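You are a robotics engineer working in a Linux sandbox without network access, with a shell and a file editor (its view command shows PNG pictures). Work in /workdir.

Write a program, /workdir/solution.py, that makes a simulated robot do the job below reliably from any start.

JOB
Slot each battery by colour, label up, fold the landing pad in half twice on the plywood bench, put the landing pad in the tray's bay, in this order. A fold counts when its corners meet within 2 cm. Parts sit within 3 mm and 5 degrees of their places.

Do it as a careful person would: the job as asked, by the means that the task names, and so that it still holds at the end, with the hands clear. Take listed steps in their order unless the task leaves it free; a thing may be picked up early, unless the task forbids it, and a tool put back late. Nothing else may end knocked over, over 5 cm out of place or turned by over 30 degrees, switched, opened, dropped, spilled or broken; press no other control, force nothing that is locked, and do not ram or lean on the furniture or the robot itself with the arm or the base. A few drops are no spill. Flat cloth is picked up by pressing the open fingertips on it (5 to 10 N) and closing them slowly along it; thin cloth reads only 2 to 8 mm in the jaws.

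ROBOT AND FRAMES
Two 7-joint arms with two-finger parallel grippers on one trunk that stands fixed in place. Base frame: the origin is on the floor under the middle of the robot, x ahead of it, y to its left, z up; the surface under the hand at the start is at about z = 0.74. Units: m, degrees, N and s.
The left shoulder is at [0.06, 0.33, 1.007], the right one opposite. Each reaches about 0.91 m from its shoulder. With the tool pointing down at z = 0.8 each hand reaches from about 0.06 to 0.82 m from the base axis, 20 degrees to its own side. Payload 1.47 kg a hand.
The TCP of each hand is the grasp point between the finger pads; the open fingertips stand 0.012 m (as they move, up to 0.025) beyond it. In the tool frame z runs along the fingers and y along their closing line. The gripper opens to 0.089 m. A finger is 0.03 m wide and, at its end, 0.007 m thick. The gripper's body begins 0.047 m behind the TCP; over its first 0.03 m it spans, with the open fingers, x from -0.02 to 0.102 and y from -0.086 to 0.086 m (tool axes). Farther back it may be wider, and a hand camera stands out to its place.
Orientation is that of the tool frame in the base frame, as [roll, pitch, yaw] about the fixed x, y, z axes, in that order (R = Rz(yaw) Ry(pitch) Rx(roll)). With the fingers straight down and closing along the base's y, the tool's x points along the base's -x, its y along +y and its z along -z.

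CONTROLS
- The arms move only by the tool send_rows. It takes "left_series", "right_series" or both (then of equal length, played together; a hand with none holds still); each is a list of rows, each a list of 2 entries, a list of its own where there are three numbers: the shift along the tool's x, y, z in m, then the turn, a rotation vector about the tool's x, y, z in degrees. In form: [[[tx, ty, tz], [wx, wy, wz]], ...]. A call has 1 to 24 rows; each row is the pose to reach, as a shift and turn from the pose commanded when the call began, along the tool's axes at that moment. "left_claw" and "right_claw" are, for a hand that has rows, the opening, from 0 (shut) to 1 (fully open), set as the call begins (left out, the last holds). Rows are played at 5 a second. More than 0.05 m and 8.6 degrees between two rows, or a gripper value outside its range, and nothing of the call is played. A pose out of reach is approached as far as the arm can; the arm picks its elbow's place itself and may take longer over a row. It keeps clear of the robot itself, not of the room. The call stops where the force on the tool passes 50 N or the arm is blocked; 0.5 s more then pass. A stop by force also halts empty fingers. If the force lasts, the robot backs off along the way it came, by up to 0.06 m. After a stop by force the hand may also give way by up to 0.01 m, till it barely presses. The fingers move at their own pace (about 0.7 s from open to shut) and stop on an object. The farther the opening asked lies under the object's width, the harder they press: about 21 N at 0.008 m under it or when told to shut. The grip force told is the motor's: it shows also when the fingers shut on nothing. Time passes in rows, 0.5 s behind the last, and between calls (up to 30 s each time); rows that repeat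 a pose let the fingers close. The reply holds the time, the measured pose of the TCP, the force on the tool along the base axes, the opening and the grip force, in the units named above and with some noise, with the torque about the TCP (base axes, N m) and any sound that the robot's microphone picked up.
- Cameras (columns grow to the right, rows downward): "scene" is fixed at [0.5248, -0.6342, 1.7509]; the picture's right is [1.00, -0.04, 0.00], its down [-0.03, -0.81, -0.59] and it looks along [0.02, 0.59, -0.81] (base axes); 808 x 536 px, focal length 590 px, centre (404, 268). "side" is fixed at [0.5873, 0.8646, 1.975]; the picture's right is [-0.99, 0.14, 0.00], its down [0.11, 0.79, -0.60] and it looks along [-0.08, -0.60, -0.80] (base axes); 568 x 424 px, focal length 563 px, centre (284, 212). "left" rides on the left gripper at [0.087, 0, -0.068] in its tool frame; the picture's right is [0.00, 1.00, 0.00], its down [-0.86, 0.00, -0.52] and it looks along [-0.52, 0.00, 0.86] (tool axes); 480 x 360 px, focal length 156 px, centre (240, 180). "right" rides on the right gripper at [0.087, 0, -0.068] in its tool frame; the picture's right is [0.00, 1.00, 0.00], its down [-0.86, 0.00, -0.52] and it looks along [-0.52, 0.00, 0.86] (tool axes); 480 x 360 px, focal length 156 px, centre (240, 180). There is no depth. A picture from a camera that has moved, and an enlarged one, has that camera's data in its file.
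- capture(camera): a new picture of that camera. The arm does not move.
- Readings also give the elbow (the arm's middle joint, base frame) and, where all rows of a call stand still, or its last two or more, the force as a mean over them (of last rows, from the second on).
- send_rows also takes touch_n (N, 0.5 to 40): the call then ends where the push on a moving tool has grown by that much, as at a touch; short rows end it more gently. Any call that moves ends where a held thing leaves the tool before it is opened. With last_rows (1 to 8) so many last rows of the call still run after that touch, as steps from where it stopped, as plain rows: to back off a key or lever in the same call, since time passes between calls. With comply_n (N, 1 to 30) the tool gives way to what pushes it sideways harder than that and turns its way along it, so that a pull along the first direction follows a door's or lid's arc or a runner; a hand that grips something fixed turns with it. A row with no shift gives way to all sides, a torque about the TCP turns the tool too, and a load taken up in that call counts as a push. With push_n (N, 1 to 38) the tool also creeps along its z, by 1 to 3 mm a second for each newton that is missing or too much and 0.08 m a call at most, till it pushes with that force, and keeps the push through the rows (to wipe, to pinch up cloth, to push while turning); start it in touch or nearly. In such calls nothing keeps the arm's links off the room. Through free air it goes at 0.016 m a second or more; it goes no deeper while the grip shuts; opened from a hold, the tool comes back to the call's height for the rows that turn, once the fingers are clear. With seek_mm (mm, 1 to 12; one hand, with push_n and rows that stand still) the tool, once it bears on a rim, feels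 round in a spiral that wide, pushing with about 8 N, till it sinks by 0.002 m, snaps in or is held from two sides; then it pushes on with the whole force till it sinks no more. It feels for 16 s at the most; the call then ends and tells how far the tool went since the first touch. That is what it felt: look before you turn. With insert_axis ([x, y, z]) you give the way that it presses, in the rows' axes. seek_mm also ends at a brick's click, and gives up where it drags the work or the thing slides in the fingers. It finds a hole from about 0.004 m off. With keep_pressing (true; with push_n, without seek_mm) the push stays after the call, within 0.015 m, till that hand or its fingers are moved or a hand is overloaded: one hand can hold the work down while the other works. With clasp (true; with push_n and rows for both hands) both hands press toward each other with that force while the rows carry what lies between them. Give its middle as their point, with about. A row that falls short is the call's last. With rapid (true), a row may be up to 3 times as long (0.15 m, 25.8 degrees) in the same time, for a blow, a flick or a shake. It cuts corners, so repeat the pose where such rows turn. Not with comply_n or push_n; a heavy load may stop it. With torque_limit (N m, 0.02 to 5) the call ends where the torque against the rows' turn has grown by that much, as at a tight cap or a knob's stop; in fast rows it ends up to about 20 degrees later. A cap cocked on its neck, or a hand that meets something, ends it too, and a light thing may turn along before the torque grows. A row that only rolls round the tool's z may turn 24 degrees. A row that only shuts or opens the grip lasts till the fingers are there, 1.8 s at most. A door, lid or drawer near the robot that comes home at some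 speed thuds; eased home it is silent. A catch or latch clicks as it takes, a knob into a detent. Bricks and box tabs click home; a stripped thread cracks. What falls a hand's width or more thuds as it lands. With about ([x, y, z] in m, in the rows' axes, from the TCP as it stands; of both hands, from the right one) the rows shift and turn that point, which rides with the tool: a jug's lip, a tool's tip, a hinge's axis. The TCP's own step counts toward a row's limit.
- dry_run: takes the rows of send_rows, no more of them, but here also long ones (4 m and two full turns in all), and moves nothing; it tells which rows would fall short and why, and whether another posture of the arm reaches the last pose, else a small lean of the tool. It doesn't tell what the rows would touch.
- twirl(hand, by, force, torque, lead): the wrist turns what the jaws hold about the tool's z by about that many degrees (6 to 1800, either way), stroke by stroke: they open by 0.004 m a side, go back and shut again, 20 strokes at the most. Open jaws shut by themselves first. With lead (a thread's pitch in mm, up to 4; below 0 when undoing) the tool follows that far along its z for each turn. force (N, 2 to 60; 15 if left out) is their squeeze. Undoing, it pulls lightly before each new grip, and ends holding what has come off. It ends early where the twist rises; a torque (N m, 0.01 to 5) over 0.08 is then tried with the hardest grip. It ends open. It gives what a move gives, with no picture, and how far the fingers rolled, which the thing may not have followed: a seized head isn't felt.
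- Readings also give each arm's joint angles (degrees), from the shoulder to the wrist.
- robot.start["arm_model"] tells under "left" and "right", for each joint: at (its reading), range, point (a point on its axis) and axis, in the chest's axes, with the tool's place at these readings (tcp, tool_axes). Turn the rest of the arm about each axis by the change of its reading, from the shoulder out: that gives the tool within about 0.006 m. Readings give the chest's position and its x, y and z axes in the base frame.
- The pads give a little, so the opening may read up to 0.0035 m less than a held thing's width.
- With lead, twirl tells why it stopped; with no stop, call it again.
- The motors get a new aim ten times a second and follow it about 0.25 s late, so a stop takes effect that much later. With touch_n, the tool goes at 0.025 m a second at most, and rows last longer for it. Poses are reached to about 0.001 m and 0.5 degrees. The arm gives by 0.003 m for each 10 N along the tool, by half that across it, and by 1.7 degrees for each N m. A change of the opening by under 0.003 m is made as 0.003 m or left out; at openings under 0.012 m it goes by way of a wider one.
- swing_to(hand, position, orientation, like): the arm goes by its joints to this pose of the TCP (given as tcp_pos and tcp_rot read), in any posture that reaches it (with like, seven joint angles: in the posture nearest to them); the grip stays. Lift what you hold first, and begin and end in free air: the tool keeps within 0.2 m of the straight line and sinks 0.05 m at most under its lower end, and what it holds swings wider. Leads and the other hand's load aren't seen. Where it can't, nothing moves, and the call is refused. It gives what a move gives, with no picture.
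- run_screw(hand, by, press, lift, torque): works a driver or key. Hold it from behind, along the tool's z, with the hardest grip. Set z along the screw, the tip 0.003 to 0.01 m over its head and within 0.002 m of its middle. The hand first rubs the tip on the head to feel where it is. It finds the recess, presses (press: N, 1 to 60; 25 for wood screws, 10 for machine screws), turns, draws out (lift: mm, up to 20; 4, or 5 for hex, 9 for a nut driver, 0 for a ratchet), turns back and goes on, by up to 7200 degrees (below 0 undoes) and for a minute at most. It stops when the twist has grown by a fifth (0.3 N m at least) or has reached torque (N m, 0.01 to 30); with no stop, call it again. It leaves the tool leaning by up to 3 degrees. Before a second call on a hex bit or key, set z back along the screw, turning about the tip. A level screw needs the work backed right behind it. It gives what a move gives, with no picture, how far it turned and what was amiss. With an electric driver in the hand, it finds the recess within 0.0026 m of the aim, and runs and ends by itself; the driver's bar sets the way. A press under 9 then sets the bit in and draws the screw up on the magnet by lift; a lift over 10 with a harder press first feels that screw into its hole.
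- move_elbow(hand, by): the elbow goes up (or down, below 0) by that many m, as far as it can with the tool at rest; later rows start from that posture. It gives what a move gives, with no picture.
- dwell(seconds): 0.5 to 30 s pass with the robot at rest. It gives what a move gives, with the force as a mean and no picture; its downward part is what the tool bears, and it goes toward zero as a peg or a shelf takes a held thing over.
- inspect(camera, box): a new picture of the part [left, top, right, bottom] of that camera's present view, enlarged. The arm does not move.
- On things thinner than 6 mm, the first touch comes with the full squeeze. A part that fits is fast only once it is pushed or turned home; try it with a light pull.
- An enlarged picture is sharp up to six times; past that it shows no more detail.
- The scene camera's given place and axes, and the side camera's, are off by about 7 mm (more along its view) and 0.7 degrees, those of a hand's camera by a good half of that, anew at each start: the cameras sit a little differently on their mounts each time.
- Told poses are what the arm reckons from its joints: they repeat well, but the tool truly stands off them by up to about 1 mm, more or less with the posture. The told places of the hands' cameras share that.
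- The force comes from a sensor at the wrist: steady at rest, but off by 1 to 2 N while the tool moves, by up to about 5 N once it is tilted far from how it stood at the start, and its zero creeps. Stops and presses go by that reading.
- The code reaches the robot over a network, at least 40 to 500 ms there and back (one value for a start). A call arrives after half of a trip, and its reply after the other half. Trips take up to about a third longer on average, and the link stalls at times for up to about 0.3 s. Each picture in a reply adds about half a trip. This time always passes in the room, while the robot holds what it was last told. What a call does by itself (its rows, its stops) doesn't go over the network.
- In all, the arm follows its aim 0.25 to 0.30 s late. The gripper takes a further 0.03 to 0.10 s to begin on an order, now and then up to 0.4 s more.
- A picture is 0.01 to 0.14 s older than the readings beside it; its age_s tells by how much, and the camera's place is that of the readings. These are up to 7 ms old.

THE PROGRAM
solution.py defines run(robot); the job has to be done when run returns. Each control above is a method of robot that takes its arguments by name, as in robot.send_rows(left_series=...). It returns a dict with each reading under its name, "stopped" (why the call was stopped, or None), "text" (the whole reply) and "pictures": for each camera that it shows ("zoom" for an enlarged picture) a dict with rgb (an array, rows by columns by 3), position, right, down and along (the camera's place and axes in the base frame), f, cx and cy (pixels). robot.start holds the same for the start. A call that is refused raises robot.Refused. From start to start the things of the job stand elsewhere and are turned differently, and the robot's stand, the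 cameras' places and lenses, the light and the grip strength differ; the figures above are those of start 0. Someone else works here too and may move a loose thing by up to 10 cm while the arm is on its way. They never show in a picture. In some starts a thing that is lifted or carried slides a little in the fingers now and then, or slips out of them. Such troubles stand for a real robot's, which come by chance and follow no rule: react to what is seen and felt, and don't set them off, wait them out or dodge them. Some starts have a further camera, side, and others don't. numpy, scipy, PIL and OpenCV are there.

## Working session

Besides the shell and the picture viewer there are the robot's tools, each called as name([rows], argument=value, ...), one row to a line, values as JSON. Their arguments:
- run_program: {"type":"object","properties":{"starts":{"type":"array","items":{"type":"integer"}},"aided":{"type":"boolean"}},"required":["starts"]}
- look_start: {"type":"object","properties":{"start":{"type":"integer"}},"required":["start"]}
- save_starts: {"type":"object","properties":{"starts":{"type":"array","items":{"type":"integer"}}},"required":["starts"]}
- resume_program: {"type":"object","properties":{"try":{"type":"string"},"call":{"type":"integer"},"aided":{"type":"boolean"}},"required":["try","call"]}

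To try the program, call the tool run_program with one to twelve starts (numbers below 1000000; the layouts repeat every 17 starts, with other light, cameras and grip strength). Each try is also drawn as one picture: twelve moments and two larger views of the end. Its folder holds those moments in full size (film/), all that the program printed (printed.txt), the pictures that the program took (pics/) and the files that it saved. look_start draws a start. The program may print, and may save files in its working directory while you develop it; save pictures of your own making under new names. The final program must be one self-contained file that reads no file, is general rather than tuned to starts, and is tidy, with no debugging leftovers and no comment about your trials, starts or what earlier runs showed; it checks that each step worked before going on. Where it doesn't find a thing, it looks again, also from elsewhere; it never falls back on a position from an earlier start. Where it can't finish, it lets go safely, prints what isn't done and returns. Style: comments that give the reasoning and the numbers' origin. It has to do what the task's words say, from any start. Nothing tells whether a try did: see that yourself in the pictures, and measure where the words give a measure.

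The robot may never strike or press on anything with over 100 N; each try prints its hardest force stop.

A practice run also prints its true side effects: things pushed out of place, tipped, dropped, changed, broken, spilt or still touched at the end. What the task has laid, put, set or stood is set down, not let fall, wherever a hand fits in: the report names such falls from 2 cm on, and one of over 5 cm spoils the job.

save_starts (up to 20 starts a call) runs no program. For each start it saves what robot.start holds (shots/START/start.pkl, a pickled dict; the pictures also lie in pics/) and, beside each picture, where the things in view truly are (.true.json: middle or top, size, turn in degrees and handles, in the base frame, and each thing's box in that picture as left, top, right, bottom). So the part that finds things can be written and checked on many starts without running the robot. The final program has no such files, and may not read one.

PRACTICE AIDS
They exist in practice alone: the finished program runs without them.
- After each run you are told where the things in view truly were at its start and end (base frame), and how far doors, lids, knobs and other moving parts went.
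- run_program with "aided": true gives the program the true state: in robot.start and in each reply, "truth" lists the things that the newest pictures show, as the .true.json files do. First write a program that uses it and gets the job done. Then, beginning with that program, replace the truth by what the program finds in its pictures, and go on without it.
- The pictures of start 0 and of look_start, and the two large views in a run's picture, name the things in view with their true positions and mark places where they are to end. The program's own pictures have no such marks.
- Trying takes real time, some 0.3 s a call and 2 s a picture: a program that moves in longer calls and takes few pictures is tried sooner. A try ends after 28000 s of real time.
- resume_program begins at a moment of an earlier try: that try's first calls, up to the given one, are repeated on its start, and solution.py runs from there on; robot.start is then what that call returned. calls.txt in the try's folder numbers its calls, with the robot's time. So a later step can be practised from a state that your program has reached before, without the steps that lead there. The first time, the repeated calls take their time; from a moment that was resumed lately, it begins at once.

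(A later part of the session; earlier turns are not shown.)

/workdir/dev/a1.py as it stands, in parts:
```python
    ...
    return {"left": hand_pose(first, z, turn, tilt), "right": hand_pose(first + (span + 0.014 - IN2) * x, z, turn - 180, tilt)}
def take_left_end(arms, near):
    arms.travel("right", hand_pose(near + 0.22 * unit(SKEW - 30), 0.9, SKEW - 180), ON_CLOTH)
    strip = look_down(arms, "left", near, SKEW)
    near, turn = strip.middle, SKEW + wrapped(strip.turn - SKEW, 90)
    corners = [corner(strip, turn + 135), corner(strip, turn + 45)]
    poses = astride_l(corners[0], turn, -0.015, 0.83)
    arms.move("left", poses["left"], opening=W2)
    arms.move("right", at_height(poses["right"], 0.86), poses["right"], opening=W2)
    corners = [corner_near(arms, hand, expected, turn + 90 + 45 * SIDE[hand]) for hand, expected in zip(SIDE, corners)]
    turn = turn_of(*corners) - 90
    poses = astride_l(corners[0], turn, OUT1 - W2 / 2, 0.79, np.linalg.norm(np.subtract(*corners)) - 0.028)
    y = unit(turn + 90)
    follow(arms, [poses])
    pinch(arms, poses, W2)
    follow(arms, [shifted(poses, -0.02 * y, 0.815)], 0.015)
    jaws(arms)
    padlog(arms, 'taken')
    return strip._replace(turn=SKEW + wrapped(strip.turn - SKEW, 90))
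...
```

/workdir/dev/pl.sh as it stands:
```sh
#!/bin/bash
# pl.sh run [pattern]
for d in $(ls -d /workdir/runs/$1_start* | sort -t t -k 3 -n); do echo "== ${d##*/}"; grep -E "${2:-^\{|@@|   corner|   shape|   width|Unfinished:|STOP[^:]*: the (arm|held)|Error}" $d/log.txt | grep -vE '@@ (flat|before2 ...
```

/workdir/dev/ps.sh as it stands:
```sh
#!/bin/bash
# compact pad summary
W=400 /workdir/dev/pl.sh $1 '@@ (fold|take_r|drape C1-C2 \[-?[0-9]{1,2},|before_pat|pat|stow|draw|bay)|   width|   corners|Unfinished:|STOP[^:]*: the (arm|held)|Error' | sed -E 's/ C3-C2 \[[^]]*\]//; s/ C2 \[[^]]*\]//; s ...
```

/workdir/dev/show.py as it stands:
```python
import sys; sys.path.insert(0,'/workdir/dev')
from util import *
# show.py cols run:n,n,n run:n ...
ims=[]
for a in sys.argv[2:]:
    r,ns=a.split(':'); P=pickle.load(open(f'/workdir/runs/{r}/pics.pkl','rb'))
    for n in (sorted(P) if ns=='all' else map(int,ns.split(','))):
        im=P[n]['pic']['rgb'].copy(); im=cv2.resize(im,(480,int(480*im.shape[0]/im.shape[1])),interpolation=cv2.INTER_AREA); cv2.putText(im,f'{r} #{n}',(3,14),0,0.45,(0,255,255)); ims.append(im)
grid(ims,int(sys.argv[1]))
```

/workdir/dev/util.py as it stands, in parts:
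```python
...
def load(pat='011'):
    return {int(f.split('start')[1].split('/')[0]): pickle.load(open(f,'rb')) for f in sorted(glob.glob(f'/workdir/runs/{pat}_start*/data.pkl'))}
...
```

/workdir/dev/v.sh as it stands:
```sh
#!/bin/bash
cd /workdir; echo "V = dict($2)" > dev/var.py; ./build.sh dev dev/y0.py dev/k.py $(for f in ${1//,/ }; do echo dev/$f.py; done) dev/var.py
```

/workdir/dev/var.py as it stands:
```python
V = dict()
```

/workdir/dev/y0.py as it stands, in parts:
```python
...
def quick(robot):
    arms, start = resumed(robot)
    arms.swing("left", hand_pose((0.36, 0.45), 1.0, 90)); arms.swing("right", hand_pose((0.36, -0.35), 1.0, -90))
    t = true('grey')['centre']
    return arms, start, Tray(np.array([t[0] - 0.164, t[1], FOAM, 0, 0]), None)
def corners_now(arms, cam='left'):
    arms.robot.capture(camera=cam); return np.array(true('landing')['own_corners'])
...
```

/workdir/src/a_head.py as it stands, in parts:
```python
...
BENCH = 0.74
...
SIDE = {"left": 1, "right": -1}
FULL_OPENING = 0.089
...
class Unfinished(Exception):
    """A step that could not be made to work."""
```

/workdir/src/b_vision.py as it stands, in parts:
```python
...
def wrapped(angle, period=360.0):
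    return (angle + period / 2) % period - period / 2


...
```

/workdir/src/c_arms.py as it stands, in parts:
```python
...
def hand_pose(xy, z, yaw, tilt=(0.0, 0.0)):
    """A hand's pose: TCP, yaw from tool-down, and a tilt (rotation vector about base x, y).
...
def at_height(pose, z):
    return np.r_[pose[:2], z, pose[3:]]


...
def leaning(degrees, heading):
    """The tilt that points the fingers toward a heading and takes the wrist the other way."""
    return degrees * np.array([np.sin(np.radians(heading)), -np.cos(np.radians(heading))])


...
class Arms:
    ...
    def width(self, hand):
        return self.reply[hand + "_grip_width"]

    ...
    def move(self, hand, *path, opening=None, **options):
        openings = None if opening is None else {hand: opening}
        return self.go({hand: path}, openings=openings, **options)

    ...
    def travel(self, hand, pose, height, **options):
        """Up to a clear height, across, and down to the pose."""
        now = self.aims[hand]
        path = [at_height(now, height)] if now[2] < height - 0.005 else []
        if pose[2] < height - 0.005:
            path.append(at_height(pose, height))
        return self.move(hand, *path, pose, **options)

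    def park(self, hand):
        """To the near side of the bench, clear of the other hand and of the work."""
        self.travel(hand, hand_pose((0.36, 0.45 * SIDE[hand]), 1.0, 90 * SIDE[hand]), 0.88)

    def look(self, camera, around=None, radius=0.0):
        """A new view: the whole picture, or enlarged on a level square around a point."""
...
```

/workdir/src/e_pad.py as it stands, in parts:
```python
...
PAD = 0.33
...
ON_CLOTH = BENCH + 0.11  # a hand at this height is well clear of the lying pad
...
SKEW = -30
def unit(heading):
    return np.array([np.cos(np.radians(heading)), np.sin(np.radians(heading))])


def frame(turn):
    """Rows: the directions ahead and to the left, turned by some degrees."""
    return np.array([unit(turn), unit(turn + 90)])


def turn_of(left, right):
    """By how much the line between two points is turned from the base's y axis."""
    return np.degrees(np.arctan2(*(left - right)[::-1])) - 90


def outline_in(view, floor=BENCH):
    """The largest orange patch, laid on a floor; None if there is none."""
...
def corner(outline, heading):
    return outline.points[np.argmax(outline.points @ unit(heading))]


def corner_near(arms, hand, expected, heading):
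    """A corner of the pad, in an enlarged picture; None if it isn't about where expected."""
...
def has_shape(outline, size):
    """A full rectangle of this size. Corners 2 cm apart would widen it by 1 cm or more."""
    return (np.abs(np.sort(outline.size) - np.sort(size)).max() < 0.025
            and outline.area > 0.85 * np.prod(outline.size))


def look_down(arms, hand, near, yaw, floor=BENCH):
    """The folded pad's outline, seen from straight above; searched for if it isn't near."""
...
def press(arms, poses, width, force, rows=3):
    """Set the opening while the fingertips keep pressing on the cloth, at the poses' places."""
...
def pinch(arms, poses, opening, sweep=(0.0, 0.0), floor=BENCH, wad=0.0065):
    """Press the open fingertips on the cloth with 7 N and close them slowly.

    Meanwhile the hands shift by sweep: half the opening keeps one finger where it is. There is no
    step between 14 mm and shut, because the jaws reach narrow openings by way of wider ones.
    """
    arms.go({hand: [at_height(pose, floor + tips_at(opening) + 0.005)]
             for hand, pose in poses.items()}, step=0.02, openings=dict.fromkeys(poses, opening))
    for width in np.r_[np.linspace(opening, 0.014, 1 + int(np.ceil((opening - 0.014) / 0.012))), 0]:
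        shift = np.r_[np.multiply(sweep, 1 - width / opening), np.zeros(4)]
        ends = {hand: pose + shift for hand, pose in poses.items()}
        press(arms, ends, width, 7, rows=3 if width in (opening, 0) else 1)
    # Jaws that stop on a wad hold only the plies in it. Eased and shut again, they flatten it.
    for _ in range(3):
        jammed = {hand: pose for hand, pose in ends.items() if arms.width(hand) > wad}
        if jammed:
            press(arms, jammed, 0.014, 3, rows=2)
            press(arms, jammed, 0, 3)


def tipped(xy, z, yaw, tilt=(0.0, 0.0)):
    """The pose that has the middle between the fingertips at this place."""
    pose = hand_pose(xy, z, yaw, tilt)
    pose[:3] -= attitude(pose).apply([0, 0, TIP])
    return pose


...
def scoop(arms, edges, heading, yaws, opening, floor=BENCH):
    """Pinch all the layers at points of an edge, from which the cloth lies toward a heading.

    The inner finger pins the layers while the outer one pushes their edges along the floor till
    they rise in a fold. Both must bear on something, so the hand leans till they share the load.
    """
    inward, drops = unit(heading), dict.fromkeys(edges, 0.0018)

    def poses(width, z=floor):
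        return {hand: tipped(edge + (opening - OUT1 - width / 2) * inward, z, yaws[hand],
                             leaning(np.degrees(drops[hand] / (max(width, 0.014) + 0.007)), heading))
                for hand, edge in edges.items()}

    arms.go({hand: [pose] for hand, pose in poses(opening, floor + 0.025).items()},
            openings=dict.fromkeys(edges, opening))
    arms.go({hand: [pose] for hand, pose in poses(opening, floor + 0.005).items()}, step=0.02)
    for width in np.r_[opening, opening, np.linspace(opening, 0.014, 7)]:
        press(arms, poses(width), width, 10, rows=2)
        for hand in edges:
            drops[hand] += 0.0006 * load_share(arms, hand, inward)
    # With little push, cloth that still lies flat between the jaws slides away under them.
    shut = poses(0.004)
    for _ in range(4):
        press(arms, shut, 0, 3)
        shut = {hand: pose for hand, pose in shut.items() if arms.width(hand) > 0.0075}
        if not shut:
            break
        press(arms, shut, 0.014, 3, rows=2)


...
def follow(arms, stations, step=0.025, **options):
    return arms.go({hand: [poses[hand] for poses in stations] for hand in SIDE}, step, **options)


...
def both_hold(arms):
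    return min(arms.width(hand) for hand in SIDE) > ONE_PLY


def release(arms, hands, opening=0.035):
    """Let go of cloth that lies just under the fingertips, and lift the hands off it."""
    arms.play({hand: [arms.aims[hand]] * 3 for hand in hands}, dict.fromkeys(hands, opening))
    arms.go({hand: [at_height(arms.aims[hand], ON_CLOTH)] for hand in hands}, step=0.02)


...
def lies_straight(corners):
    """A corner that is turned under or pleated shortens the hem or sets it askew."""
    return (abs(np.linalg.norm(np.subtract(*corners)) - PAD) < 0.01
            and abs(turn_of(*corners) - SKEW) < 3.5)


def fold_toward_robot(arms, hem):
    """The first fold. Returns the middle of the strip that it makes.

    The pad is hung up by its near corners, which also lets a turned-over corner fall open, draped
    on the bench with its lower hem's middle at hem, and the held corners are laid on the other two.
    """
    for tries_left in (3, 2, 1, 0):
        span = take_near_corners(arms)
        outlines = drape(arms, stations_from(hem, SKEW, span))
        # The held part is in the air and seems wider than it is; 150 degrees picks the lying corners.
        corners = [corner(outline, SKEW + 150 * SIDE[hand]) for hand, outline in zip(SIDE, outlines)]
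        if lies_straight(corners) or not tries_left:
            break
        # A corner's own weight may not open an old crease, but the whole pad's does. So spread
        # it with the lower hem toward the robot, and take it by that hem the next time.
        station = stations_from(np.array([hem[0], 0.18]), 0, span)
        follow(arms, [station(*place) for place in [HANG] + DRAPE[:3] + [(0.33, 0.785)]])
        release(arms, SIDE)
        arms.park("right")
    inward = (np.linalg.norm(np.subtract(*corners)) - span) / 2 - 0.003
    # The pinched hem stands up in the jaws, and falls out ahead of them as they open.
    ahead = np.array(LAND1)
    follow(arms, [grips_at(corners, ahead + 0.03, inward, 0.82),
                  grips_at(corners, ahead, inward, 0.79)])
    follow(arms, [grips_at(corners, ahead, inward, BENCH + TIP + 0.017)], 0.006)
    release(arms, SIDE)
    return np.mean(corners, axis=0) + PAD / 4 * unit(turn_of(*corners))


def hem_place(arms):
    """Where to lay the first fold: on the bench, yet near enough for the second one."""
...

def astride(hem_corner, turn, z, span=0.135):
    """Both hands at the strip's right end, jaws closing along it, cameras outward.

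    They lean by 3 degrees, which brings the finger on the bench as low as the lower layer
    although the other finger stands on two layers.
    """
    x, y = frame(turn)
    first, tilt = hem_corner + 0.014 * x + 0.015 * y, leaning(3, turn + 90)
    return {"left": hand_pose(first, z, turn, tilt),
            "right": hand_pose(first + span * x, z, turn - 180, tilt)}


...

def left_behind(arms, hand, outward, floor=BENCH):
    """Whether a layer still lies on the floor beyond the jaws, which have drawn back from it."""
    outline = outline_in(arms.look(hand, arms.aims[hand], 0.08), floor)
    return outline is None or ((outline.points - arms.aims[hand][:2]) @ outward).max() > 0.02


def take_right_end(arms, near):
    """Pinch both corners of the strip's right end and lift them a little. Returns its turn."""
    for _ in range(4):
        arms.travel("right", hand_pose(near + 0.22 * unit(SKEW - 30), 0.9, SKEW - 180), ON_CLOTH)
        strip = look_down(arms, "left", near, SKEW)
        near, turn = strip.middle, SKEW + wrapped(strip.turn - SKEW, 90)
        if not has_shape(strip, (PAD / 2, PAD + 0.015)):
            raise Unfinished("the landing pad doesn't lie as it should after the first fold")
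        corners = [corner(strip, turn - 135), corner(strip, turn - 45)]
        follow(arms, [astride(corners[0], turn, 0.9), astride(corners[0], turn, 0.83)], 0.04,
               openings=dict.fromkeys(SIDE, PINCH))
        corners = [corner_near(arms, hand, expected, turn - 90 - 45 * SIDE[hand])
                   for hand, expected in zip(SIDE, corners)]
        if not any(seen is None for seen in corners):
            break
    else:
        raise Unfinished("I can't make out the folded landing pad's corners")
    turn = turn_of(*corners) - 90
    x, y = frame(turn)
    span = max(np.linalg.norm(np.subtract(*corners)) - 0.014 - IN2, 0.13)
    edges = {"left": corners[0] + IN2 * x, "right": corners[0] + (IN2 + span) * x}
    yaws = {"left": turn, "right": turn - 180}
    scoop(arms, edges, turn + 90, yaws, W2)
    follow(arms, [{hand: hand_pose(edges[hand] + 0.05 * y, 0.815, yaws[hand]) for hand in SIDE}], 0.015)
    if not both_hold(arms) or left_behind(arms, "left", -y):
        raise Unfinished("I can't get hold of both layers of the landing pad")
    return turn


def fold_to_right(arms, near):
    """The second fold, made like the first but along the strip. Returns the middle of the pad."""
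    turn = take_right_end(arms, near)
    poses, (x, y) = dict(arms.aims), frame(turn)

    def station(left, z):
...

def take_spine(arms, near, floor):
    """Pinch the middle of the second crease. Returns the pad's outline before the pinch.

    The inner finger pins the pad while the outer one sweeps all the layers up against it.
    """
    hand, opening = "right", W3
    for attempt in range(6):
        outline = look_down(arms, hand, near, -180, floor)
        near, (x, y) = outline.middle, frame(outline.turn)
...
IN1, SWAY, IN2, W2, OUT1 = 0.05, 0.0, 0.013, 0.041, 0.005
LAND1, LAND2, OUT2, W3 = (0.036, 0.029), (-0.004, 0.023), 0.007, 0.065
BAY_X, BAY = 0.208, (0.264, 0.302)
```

```bash
cd /workdir && cp src/e_pad.py dev/e_pad_v3.txt && python - <<'E'
import re
s=open('src/e_pad.py').read()
a=s.index('def astride(hem_corner'); b=s.index('def take_spine(')
new='''def left_behind(arms, hand, outward, floor=BENCH):
    """Whether a layer still lies on the floor beyond the jaws, which have drawn back from it."""
    outline = outline_in(arms.look(hand, arms.aims[hand], 0.08), floor)
    return outline is None or ((outline.points - arms.aims[hand][:2]) @ outward).max() > 0.02


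def astride(hem_point, turn, span, z, lean=0.0):
    """Fingertips on a line across the strip, left hand at the hem; jaws closing along the strip.

    The hands stand back to back with their cameras outward, 0.13 m apart at the least.
    """
    tilt = leaning(lean, turn + 90)
    return {"left": tipped(hem_point, z, turn, tilt),
            "right": tipped(hem_point + span * unit(turn), z, turn - 180, tilt)}


def take_left_end(arms, near):
    """Pinch both layers at both corners of the strip's left end and lift them a little.

    Returns the strip's outline as it lay before.
    """
    for _ in range(5):
        arms.travel("right", hand_pose(near + 0.22 * unit(SKEW - 30), 0.9, SKEW - 180), ON_CLOTH)
        strip = look_down(arms, "left", near, SKEW)
        strip = strip._replace(turn=SKEW + wrapped(strip.turn - SKEW, 90))
        near, turn = strip.middle, strip.turn
        if not has_shape(strip, (PAD / 2, PAD + 0.01)):
            raise Unfinished("the landing pad doesn't lie as it should after the first fold")
        x, y = frame(turn)
        corners = [corner(strip, turn + 135), corner(strip, turn + 45)]
        poses = astride(corners[0] + IN2 * x - 0.015 * y, turn, 0.135, BENCH + 0.065)
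        arms.move("left", poses["left"], opening=W2)
        arms.move("right", at_height(poses["right"], 0.86), poses["right"], opening=W2)
        corners = [corner_near(arms, hand, expected, turn + 90 + 45 * SIDE[hand])
                   for hand, expected in zip(SIDE, corners)]
        if any(seen is None for seen in corners):
            continue
        span = max((corners[1] - corners[0]) @ x - 0.014 - IN2, 0.13)
        hem = corners[0] + IN2 * x
        edges = {"left": hem, "right": hem + span * x + (corners[1] - hem) @ y * y}
        scoop(arms, edges, turn - 90, {"left": turn, "right": turn - 180}, W2)
        follow(arms, [astride(hem - 0.06 * y, turn, span, BENCH + 0.05)], 0.015)
        if both_hold(arms) and not left_behind(arms, "left", y):
            return strip
        follow(arms, [astride(hem - 0.025 * y, turn, span, BENCH + 0.012)], 0.01)
        release(arms, SIDE)
    raise Unfinished("I can't get hold of both layers of the landing pad")


def fold_to_right(arms, near):
    """The second fold: the strip's left end is laid on its right end. Returns the pad's middle."""
    strip = take_left_end(arms, near)
    x, y = frame(strip.turn)
    target = corner(strip, strip.turn - 135)
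    span = (arms.aims["right"] - arms.aims["left"])[:2] @ x

    def station(to_go, height, lean=0.0):
        return astride(target + (IN2 + LAND2[0]) * x + (LAND2[1] + to_go) * y, strip.turn, span,
                       BENCH + height, lean)

    way = (arms.aims["left"] - station(0, 0)["left"])[:2] @ y
    follow(arms, [station(way - 0.025, 0.09), station(way / 2, 0.11)])
    seen = corner_near(arms, "left", target, strip.turn - 135)
    target = target if seen is None else seen
    follow(arms, [station(0.05, 0.08, RT / 2), station(0, 0.03, RT)])
    follow(arms, [station(0, RZ, RT)], 0.008)
    # The leaning jaws' lower finger sinks as they open, so the hands rise by as much.
    rise = RW / 2 * np.sin(np.radians(RT))
    follow(arms, [station(0, RZ + rise * part, RT) for part in (0.5, 1, 1)],
           openings=dict.fromkeys(SIDE, RW))
    follow(arms, [station(-0.03, RZ + rise + 0.02, RT), station(-0.04, 0.07)], 0.012)
    arms.park("left")
    return target + PAD / 4 * (x + y)


'''
s=s[:a]+new+s[b:]
s=s.replace('''    shut = poses(0.004)
    for _ in range(4):
        press(arms, shut, 0, 3)
        shut = {hand: pose for hand, pose in shut.items() if arms.width(hand) > 0.0075}
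        if not shut:
            break
        press(arms, shut, 0.014, 3, rows=2)
''','''    shut = poses(0.004)
    press(arms, shut, 0, 3)
    ease_jams(arms, shut, 0.0075)
''')
s=s.replace('''    # Jaws that stop on a wad hold only the plies in it. Eased and shut again, they flatten it.
    for _ in range(3):
        jammed = {hand: pose for hand, pose in ends.items() if arms.width(hand) > wad}
        if jammed:
            press(arms, jammed, 0.014, 3, rows=2)
            press(arms, jammed, 0, 3)
''','''    ease_jams(arms, ends, wad)


def ease_jams(arms, poses, wad):
    """Jaws that stop on a wad hold only the plies in it. Eased and shut again, they flatten it."""
    for _ in range(3):
        jammed = {hand: pose for hand, pose in poses.items() if arms.width(hand) > wad}
        if jammed:
            press(arms, jammed, 0.014, 3, rows=2)
            press(arms, jammed, 0, 3)
''')
s=s.replace('''    inward = (np.linalg.norm(np.subtract(*corners)) - span) / 2 - 0.003
''','''    inward = (np.linalg.norm(np.subtract(*corners)) - span) / 2 - 0.003
    corners = corners + SIDE1 * frame(turn_of(*corners))[1]
''')
s=s.replace('''        if lies_straight(corners) or not tries_left:''','''        if lies_straight(corners) or not tries_left or NO_RETAKE:''')
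s=s.replace("LAND1, LAND2, OUT2, W3 = (0.036, 0.029), (-0.004, 0.023), 0.007, 0.065","LAND1, LAND2, OUT2, W3 = (0.029, 0.027), (-0.002, 0.027), 0.007, 0.065\nRT, RZ, RW, SIDE1, NO_RETAKE = 25, 0.014, 0.028, -0.003, True")
open('src/e_pad.py','w').write(s)
s=open('dev/y0.py').read()
s=s.replace('take_right_end','take_left_end')
open('dev/y0.py','w').write(s)
E
sed -i 's/take_right_end/take_left_end/' dev/ps.sh
cat > dev/z2.py <<'E'
def side_view(arms, xy, hand='left', r=0.035):
    d, n = frame(SKEW)
    arms.travel(hand, hand_pose(xy - 0.02 * d, 0.80, SKEW, leaning(32, SKEW)), 0.85, opening=FULL_OPENING)
    arms.look(hand, np.r_[xy, 0.748], r)
def DEV(robot):
    globals().update(V)
    arms, start, tray = quick(robot)
    near = fold_to_right(arms, fold_toward_robot(arms, hem_place(arms)))
    arms.travel('right', hand_pose(near + 0.25 * unit(SKEW), 0.9, -180), ON_CLOTH)
    c = corners_now(arms, 'scene')[:, :2].mean(axis=0)
    side_view(arms, c + 0.015 * unit(SKEW + 90))
E
dev/v.sh z2 ""
```

```text
(no output)
```

run_program(starts=[18,21,22,23,26,27,31,33], aided=true)

```text
start 18: the program ran to its end; ended at 105 s after 75 calls; force stops 0; side effects: none; picture: runs/067_start18/film.png
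truly, at the start (base frame, m): green flight pack middle [0.621, -0.187, 0.756], turned -103.0 degrees; pink flight pack middle [0.532, -0.118, 0.756], turned -58.0 degrees; white flight pack middle [0.527, -0.215, 0.756], turned -88.0 degrees; blue flight pack middle [0.633, -0.062, 0.756], turned -109.0 degrees; landing pad middle [0.607, 0.151, 0.741], its own corners [[0.469, 0.335, 0.741], [0.428, 0.01, 0.741], [0.757, -0.026, 0.741], [0.668, 0.167, 0.741]], 88% lying open; plywood bench top [0.625, -0.325, 0.74], turned -90.0 degrees; tray's bay top [0.714, -0.45, 0.744], turned -90.0 degrees; grey field tray middle [0.67, -0.45, 0.758], turned -90.0 degrees
truly, at the end (base frame, m): green flight pack middle [0.621, -0.187, 0.756], turned -103.0 degrees; pink flight pack middle [0.532, -0.118, 0.756], turned -58.0 degrees; white flight pack middle [0.527, -0.215, 0.756], turned -88.0 degrees; blue flight pack middle [0.633, -0.062, 0.756], turned -109.0 degrees; landing pad middle [0.389, -0.035, 0.743], its own corners [[0.275, -0.07, 0.741], [0.279, -0.068, 0.742], [0.283, -0.072, 0.741], [0.292, -0.054, 0.76]], 26% lying open; plywood bench top [0.625, -0.325, 0.74], turned -90.0 degrees; tray's bay top [0.714, -0.45, 0.744], turned -90.0 degrees; grey field tray middle [0.67, -0.45, 0.758], turned -90.0 degrees

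start 21: the program ran to its end; ended at 101 s after 75 calls; force stops 0; side effects: none; picture: runs/067_start21/film.png
truly, at the start (base frame, m): green flight pack middle [0.646, -0.225, 0.756], turned -112.0 degrees; pink flight pack middle [0.568, -0.121, 0.756], turned -112.0 degrees; white flight pack middle [0.572, -0.218, 0.756], turned -120.0 degrees; blue flight pack middle [0.651, -0.054, 0.756], turned -75.0 degrees; landing pad middle [0.671, 0.148, 0.741], its own corners [[0.517, 0.318, 0.741], [0.507, -0.009, 0.741], [0.837, -0.014, 0.741], [0.73, 0.169, 0.741]], 88% lying open; plywood bench top [0.625, -0.325, 0.74], turned -90.0 degrees; tray's bay top [0.714, -0.45, 0.744], turned -90.0 degrees; grey field tray middle [0.67, -0.45, 0.758], turned -90.0 degrees
truly, at the end (base frame, m): green flight pack middle [0.646, -0.225, 0.756], turned -112.0 degrees; pink flight pack middle [0.568, -0.121, 0.756], turned -112.0 degrees; white flight pack middle [0.572, -0.218, 0.756], turned -120.0 degrees; blue flight pack middle [0.651, -0.054, 0.756], turned -75.0 degrees; landing pad middle [0.383, -0.03, 0.744], its own corners [[0.279, -0.075, 0.741], [0.274, -0.056, 0.742], [0.274, -0.055, 0.741], [0.284, -0.041, 0.757]], 26% lying open; plywood bench top [0.625, -0.325, 0.74], turned -90.0 degrees; tray's bay top [0.714, -0.45, 0.744], turned -90.0 degrees; grey field tray middle [0.67, -0.45, 0.758], turned -90.0 degrees

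start 22: the program ran to its end; ended at 130 s after 75 calls; force stops 0; side effects: none; picture: runs/067_start22/film.png
truly, at the start (base frame, m): green flight pack middle [0.632, -0.166, 0.756], turned -82.0 degrees; pink flight pack middle [0.542, -0.04, 0.756], turned -106.0 degrees; white flight pack middle [0.557, -0.144, 0.756], turned -87.0 degrees; blue flight pack middle [0.64, -0.029, 0.756], turned -72.0 degrees; landing pad middle [0.617, 0.171, 0.741], its own corners [[0.452, 0.332, 0.741], [0.462, 0.005, 0.741], [0.792, 0.02, 0.741], [0.674, 0.196, 0.741]], 89% lying open; plywood bench top [0.625, -0.275, 0.74], turned -90.0 degrees; tray's bay top [0.714, -0.4, 0.744], turned -90.0 degrees; grey field tray middle [0.67, -0.4, 0.758], turned -90.0 degrees
truly, at the end (base frame, m): green flight pack middle [0.632, -0.166, 0.756], turned -82.0 degrees; pink flight pack middle [0.542, -0.04, 0.756], turned -106.0 degrees; white flight pack middle [0.557, -0.144, 0.756], turned -87.0 degrees; blue flight pack middle [0.64, -0.029, 0.756], turned -72.0 degrees; landing pad middle [0.393, -0.047, 0.744], its own corners [[0.281, -0.08, 0.743], [0.289, -0.096, 0.741], [0.294, -0.099, 0.741], [0.358, -0.023, 0.744]], 27% lying open; plywood bench top [0.625, -0.275, 0.74], turned -90.0 degrees; tray's bay top [0.714, -0.4, 0.744], turned -90.0 degrees; grey field tray middle [0.67, -0.4, 0.758], turned -90.0 degrees

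start 23: the program ran to its end; ended at 113 s after 75 calls; force stops 0; side effects: none; picture: runs/067_start23/film.png
truly, at the start (base frame, m): green flight pack middle [0.635, -0.203, 0.756], turned -100.0 degrees; pink flight pack middle [0.571, -0.061, 0.756], turned -113.0 degrees; white flight pack middle [0.563, -0.204, 0.756], turned -72.0 degrees; blue flight pack middle [0.666, -0.069, 0.756], turned -88.0 degrees; landing pad middle [0.719, 0.181, 0.741], its own corners [[0.604, 0.38, 0.741], [0.525, 0.063, 0.741], [0.847, -0.012, 0.741], [0.782, 0.19, 0.741]], 89% lying open; plywood bench top [0.625, -0.325, 0.74], turned -90.0 degrees; tray's bay top [0.714, -0.45, 0.744], turned -90.0 degrees; grey field tray middle [0.67, -0.45, 0.758], turned -90.0 degrees
truly, at the end (base frame, m): green flight pack middle [0.635, -0.203, 0.756], turned -100.0 degrees; pink flight pack middle [0.571, -0.061, 0.756], turned -113.0 degrees; white flight pack middle [0.563, -0.204, 0.756], turned -72.0 degrees; blue flight pack middle [0.666, -0.069, 0.756], turned -88.0 degrees; landing pad middle [0.379, -0.022, 0.743], its own corners [[0.267, -0.043, 0.756], [0.271, -0.058, 0.741], [0.272, -0.054, 0.741], [0.281, -0.032, 0.761]], 27% lying open; plywood bench top [0.625, -0.325, 0.74], turned -90.0 degrees; tray's bay top [0.714, -0.45, 0.744], turned -90.0 degrees; grey field tray middle [0.67, -0.45, 0.758], turned -90.0 degrees

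start 26: the program ran to its end; ended at 115 s after 75 calls; force stops 0; side effects: none; picture: runs/067_start26/film.png
truly, at the start (base frame, m): green flight pack middle [0.628, -0.166, 0.756], turned -98.0 degrees; pink flight pack middle [0.574, -0.06, 0.756], turned -69.0 degrees; white flight pack middle [0.532, -0.152, 0.756], turned -82.0 degrees; blue flight pack middle [0.639, -0.023, 0.756], turned -81.0 degrees; landing pad middle [0.697, 0.206, 0.741], its own corners [[0.58, 0.405, 0.741], [0.503, 0.086, 0.741], [0.825, 0.014, 0.741], [0.759, 0.216, 0.741]], 88% lying open; plywood bench top [0.625, -0.275, 0.74], turned -90.0 degrees; tray's bay top [0.714, -0.4, 0.744], turned -90.0 degrees; grey field tray middle [0.67, -0.4, 0.758], turned -90.0 degrees
truly, at the end (base frame, m): green flight pack middle [0.628, -0.166, 0.756], turned -98.0 degrees; pink flight pack middle [0.574, -0.06, 0.756], turned -69.0 degrees; white flight pack middle [0.532, -0.152, 0.756], turned -82.0 degrees; blue flight pack middle [0.639, -0.023, 0.756], turned -81.0 degrees; landing pad middle [0.392, -0.038, 0.745], its own corners [[0.286, -0.061, 0.753], [0.297, -0.056, 0.742], [0.285, -0.078, 0.741], [0.294, -0.058, 0.763]], 27% lying open; plywood bench top [0.625, -0.275, 0.74], turned -90.0 degrees; tray's bay top [0.714, -0.4, 0.744], turned -90.0 degrees; grey field tray middle [0.67, -0.4, 0.758], turned -90.0 degrees

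start 27: the program ran to its end; ended at 126 s after 81 calls; force stops 0; side effects: none; picture: runs/067_start27/film.png
truly, at the start (base frame, m): green flight pack middle [0.656, -0.137, 0.756], turned -112.0 degrees; pink flight pack middle [0.53, -0.078, 0.756], turned -102.0 degrees; white flight pack middle [0.553, -0.178, 0.756], turned -111.0 degrees; blue flight pack middle [0.66, -0.048, 0.756], turned -76.0 degrees; landing pad middle [0.682, 0.2, 0.741], its own corners [[0.487, 0.322, 0.741], [0.566, 0.004, 0.741], [0.885, 0.089, 0.741], [0.733, 0.237, 0.741]], 89% lying open; plywood bench top [0.625, -0.275, 0.74], turned -90.0 degrees; tray's bay top [0.714, -0.4, 0.744], turned -90.0 degrees; grey field tray middle [0.67, -0.4, 0.758], turned -90.0 degrees
truly, at the end (base frame, m): green flight pack middle [0.656, -0.137, 0.756], turned -112.0 degrees; pink flight pack middle [0.53, -0.078, 0.756], turned -102.0 degrees; white flight pack middle [0.553, -0.178, 0.756], turned -111.0 degrees; blue flight pack middle [0.66, -0.048, 0.756], turned -76.0 degrees; landing pad middle [0.384, -0.021, 0.745], its own corners [[0.273, -0.045, 0.749], [0.274, -0.062, 0.741], [0.272, -0.06, 0.741], [0.291, -0.036, 0.759]], 27% lying open; plywood bench top [0.625, -0.275, 0.74], turned -90.0 degrees; tray's bay top [0.714, -0.4, 0.744], turned -90.0 degrees; grey field tray middle [0.67, -0.4, 0.758], turned -90.0 degrees

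start 31: the program ran to its end; ended at 124 s after 81 calls; force stops 0; side effects: none; picture: runs/067_start31/film.png
truly, at the start (base frame, m): green flight pack middle [0.667, -0.139, 0.756], turned -65.0 degrees; pink flight pack middle [0.577, -0.002, 0.756], turned -84.0 degrees; white flight pack middle [0.567, -0.124, 0.756], turned -118.0 degrees; blue flight pack middle [0.652, -0.018, 0.756], turned -95.0 degrees; landing pad middle [0.6, 0.225, 0.741], its own corners [[0.468, 0.414, 0.741], [0.416, 0.091, 0.741], [0.743, 0.043, 0.741], [0.661, 0.239, 0.741]], 88% lying open; plywood bench top [0.625, -0.275, 0.74], turned -90.0 degrees; tray's bay top [0.714, -0.4, 0.744], turned -90.0 degrees; grey field tray middle [0.67, -0.4, 0.758], turned -90.0 degrees
truly, at the end (base frame, m): green flight pack middle [0.667, -0.139, 0.756], turned -65.0 degrees; pink flight pack middle [0.577, -0.002, 0.756], turned -84.0 degrees; white flight pack middle [0.567, -0.124, 0.756], turned -118.0 degrees; blue flight pack middle [0.652, -0.018, 0.756], turned -95.0 degrees; landing pad middle [0.382, -0.027, 0.744], its own corners [[0.276, -0.056, 0.741], [0.278, -0.063, 0.742], [0.274, -0.063, 0.741], [0.332, -0.004, 0.745]], 27% lying open; plywood bench top [0.625, -0.275, 0.74], turned -90.0 degrees; tray's bay top [0.714, -0.4, 0.744], turned -90.0 degrees; grey field tray middle [0.67, -0.4, 0.758], turned -90.0 degrees

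start 33: the program ran to its end; ended at 121 s after 81 calls; force stops 0; side effects: none; picture: runs/067_start33/film.png
truly, at the start (base frame, m): green flight pack middle [0.624, -0.235, 0.756], turned -59.0 degrees; pink flight pack middle [0.532, -0.066, 0.756], turned -104.0 degrees; white flight pack middle [0.52, -0.178, 0.756], turned -109.0 degrees; blue flight pack middle [0.669, -0.097, 0.756], turned -101.0 degrees; landing pad middle [0.601, 0.171, 0.741], its own corners [[0.435, 0.331, 0.741], [0.447, 0.003, 0.741], [0.777, 0.021, 0.741], [0.658, 0.197, 0.741]], 88% lying open; plywood bench top [0.625, -0.325, 0.74], turned -90.0 degrees; tray's bay top [0.714, -0.45, 0.744], turned -90.0 degrees; grey field tray middle [0.67, -0.45, 0.758], turned -90.0 degrees
truly, at the end (base frame, m): green flight pack middle [0.624, -0.235, 0.756], turned -59.0 degrees; pink flight pack middle [0.532, -0.066, 0.756], turned -104.0 degrees; white flight pack middle [0.52, -0.178, 0.756], turned -109.0 degrees; blue flight pack middle [0.669, -0.097, 0.756], turned -101.0 degrees; landing pad middle [0.381, -0.025, 0.743], its own corners [[0.274, -0.052, 0.754], [0.271, -0.061, 0.741], [0.27, -0.055, 0.741], [0.287, -0.044, 0.757]], 26% lying open; plywood bench top [0.625, -0.325, 0.74], turned -90.0 degrees; tray's bay top [0.714, -0.45, 0.744], turned -90.0 degrees; grey field tray middle [0.67, -0.45, 0.758], turned -90.0 degrees
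```

```bash
cd /workdir && dev/ps.sh 067; cat dev/zs.sh dev/zz.sh
```

```text
067_start18 | w .36 .56 | hem 331 -26.7 | F1 R [-6,7,10] L [1,-25,21] | w .23 .4 | F2 C1 [-5,1,1] C0 [-8,-2,0] C3 [-1,20,19] MAX 30 top 0.761 
067_start21 | w .43 .51 | hem 329 -29.5 | F1 R [0,4,1] L [2,-19,21] | w .31 .66 | F2 C1 [1,-1,1] C0 [14,-15,0] C3 [2,17,16] MAX 38 top 0.759 
067_start22 | w .51 .29 | hem 333 -23.1 | F1 R [-9,4,1] L [-7,-14,5] | w .32 .29 | F2 C1 [-6,0,0] C0 [-21,10,2] C3 [17,98,3] MAX 100 top 0.761 
067_start23 | w .2 .48 | hem 326 -29.5 | F1 R [1,3,1] L [-2,-5,4] | w .41 .27 | F2 C1 [1,-4,0] C0 [-10,7,15] C3 [-3,24,20] MAX 34 top 0.761 
067_start26 | w .36 .32 | hem 331 -25.8 | F1 R [3,18,4] L [1,-4,5] | w .48 .4 | F2 C1 [-1,25,1] C0 [-8,15,12] C3 [-2,22,22] MAX 31 top 0.763 
067_start27 | w .24 .24 | hem 330 -28.5 | F1 R [1,5,1] L [-3,-10,5] | w .75 .31 | F2 C1 [3,-1,0] C0 [-7,13,8] C3 [4,30,18] MAX 36 top 0.779 
067_start31 | w .28 .36 | hem 332 -27.7 | F1 R [3,2,1] L [1,-6,4] | w .28 0.0112 | F2 C1 [3,2,1] C0 [-2,7,0] C3 [21,80,4] MAX 83 top 0.763 
067_start33 | w .24 .24 | hem 329 -29.5 | F1 R [4,1,1] L [-3,-6,7] | w .8 .28 | F2 C1 [4,-5,0] C0 [2,5,13] C3 [9,18,16] MAX 28 top 0.76 
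#!/bin/bash
# zs.sh run cols: show all enlarged pictures of a run
cd /workdir; d=$(ls -d runs/$1*); d=${d##*/}
python dev/show.py ${2:-4} $d:$(grep inspect runs/$d/log.txt | grep -E "${3:-.}" | sed -E 's/#([0-9]+).*/\1/' | paste -sd,)
#!/bin/bash
# zz.sh run cols regex starts...: enlarged pictures of several starts
cd /workdir; r=$1; c=$2; re=$3; shift 3; a=""
for s in "$@"; do d=${r}_start$s; a="$a $d:$(grep inspect runs/$d/log.txt | grep -E "$re" | sed -E 's/#([0-9]+).*/\1/' | paste -sd,)"; done
python dev/show.py $c $a
```

```bash
cd /workdir && dev/zz.sh 067 4 'side_view|jaws' 18 21 22 23 26 27 31 33
```

```text
(no output)
```

View /tmp/a.png

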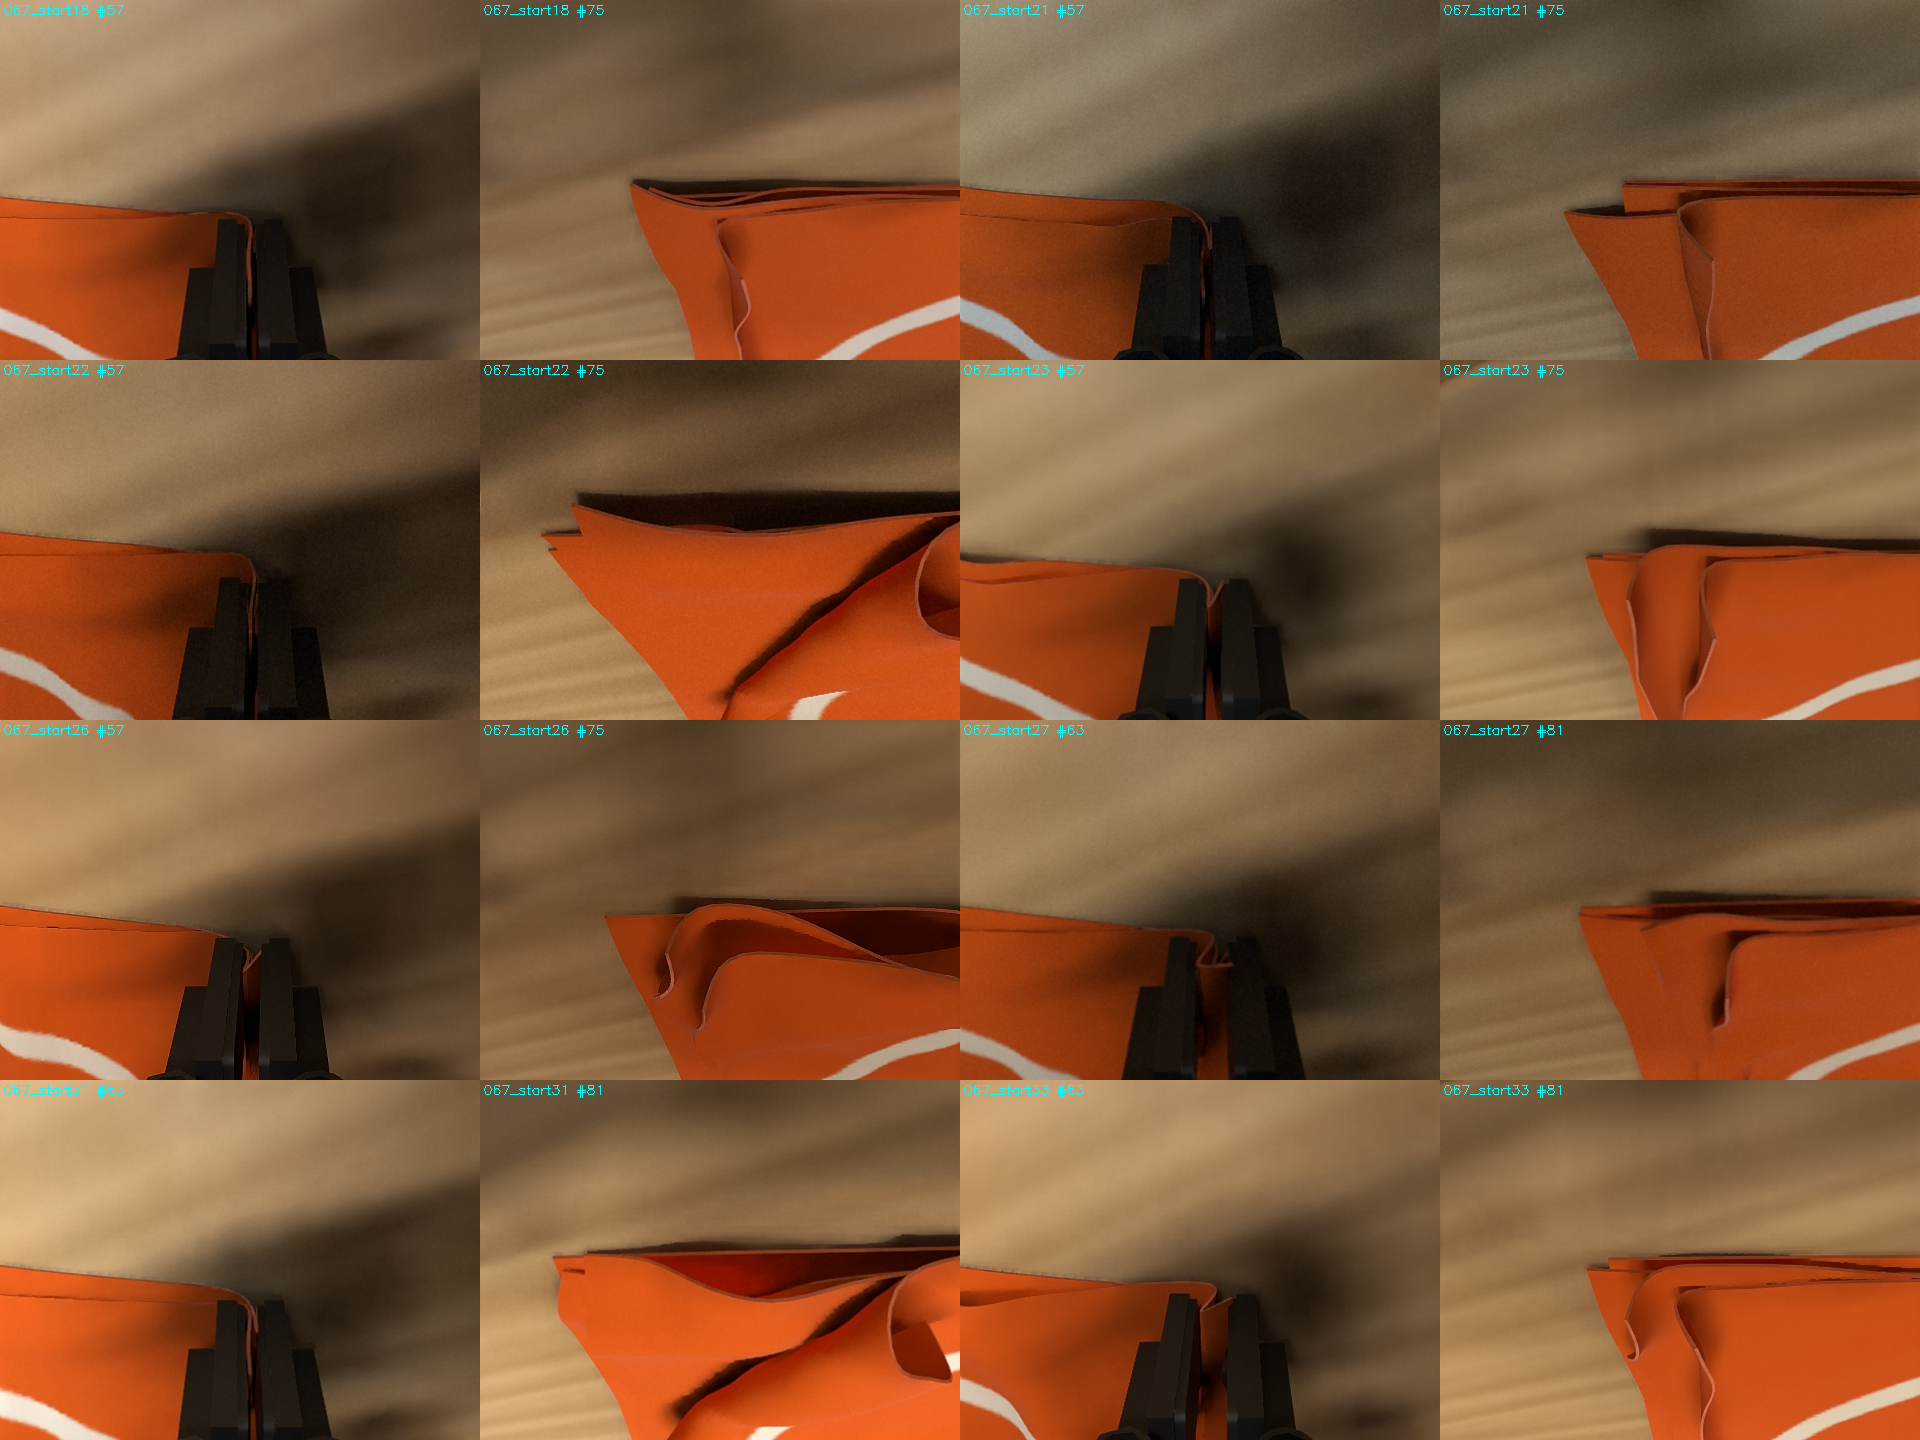

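```bash
cd /workdir && python - <<'E'
import pickle,glob,numpy as np,cv2
np.set_printoptions(precision=3,suppress=True,linewidth=200)
s=pickle.load(open(sorted(glob.glob('shots/*/start.pkl'))[0],'rb'))
m=s['arm_model']
for h in ('left','right'):
    print(h)
    v=m[h]
    if isinstance(v,dict):
        for k,x in v.items():
            if isinstance(x,list) and isinstance(x[0],dict):
                for j in x: print('  ',j)
            else: print('  ',k,x)
a=cv2.imread('start0/pics/000_scene.png'); b=cv2.imread('start0/pics/000_side.png')
b=cv2.resize(b,(int(568*536/424),536)); cv2.imwrite('/tmp/a.png',np.hstack([a,b]))
E
```

```text
left
   at [39.09, -17.04, -14.62, 119.13, -4.34, 77.39, -153.93]
   range [[-175.0, 175.0], [-116.0, 118.0], [-175.0, 175.0], [-3.0, 181.0], [-175.0, 175.0], [-95.0, 178.0], [-175.0, 175.0]]
   point [[0.06, 0.33, 0.0], [0.06, 0.33, 0.0], [-0.0066, 0.3841, 0.2801], [0.0394, 0.3638, 0.295], [0.3575, 0.2149, 0.2958], [0.3575, 0.2149, 0.2958], [0.4258, 0.1815, 0.1989]]
   axis [[0.0, 0.0, -1.0], [0.6306, 0.7761, 0.0], [0.2274, -0.1847, -0.9561], [0.4229, 0.9032, -0.0739], [-0.8769, 0.4284, 0.2179], [0.439, 0.8985, -0.0001], [-0.0004, 0.0002, 1.0]]
   slides [False, False, False, False, False, False, False]
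   tcp [0.4259, 0.1815, 0.0491]
   tool_axes [[-1.0, -0.0005, -0.0004], [-0.0005, 1.0, -0.0002], [0.0004, -0.0002, -1.0]]
right
   at [80.28, -32.12, -46.63, 120.47, -22.93, 83.38, -138.8]
   range [[-175.0, 175.0], [-116.0, 118.0], [-175.0, 175.0], [-3.0, 181.0], [-175.0, 175.0], [-95.0, 178.0], [-175.0, 175.0]]
   point [[0.06, -0.33, 0.0], [0.06, -0.33, 0.0], [0.0337, -0.4835, 0.2482], [0.0765, -0.4599, 0.2673], [0.3586, -0.2532, 0.2989], [0.3586, -0.2532, 0.2989], [0.4158, -0.2031, 0.2019]]
   axis [[0.0, 0.0, 1.0], [-0.9857, 0.1688, 0.0], [-0.0897, -0.5241, 0.8469], [-0.5729, 0.7228, 0.3865], [0.7477, 0.6541, -0.1148], [-0.6585, 0.7526, -0.0005], [0.0006, -0.0001, -1.0]]
   slides [False, False, False, False, False, False, False]
   tcp [0.4159, -0.2032, 0.0522]
   tool_axes [[-1.0, 0.0003, -0.0006], [0.0003, 1.0, -0.0001], [0.0006, -0.0001, -1.0]]
```

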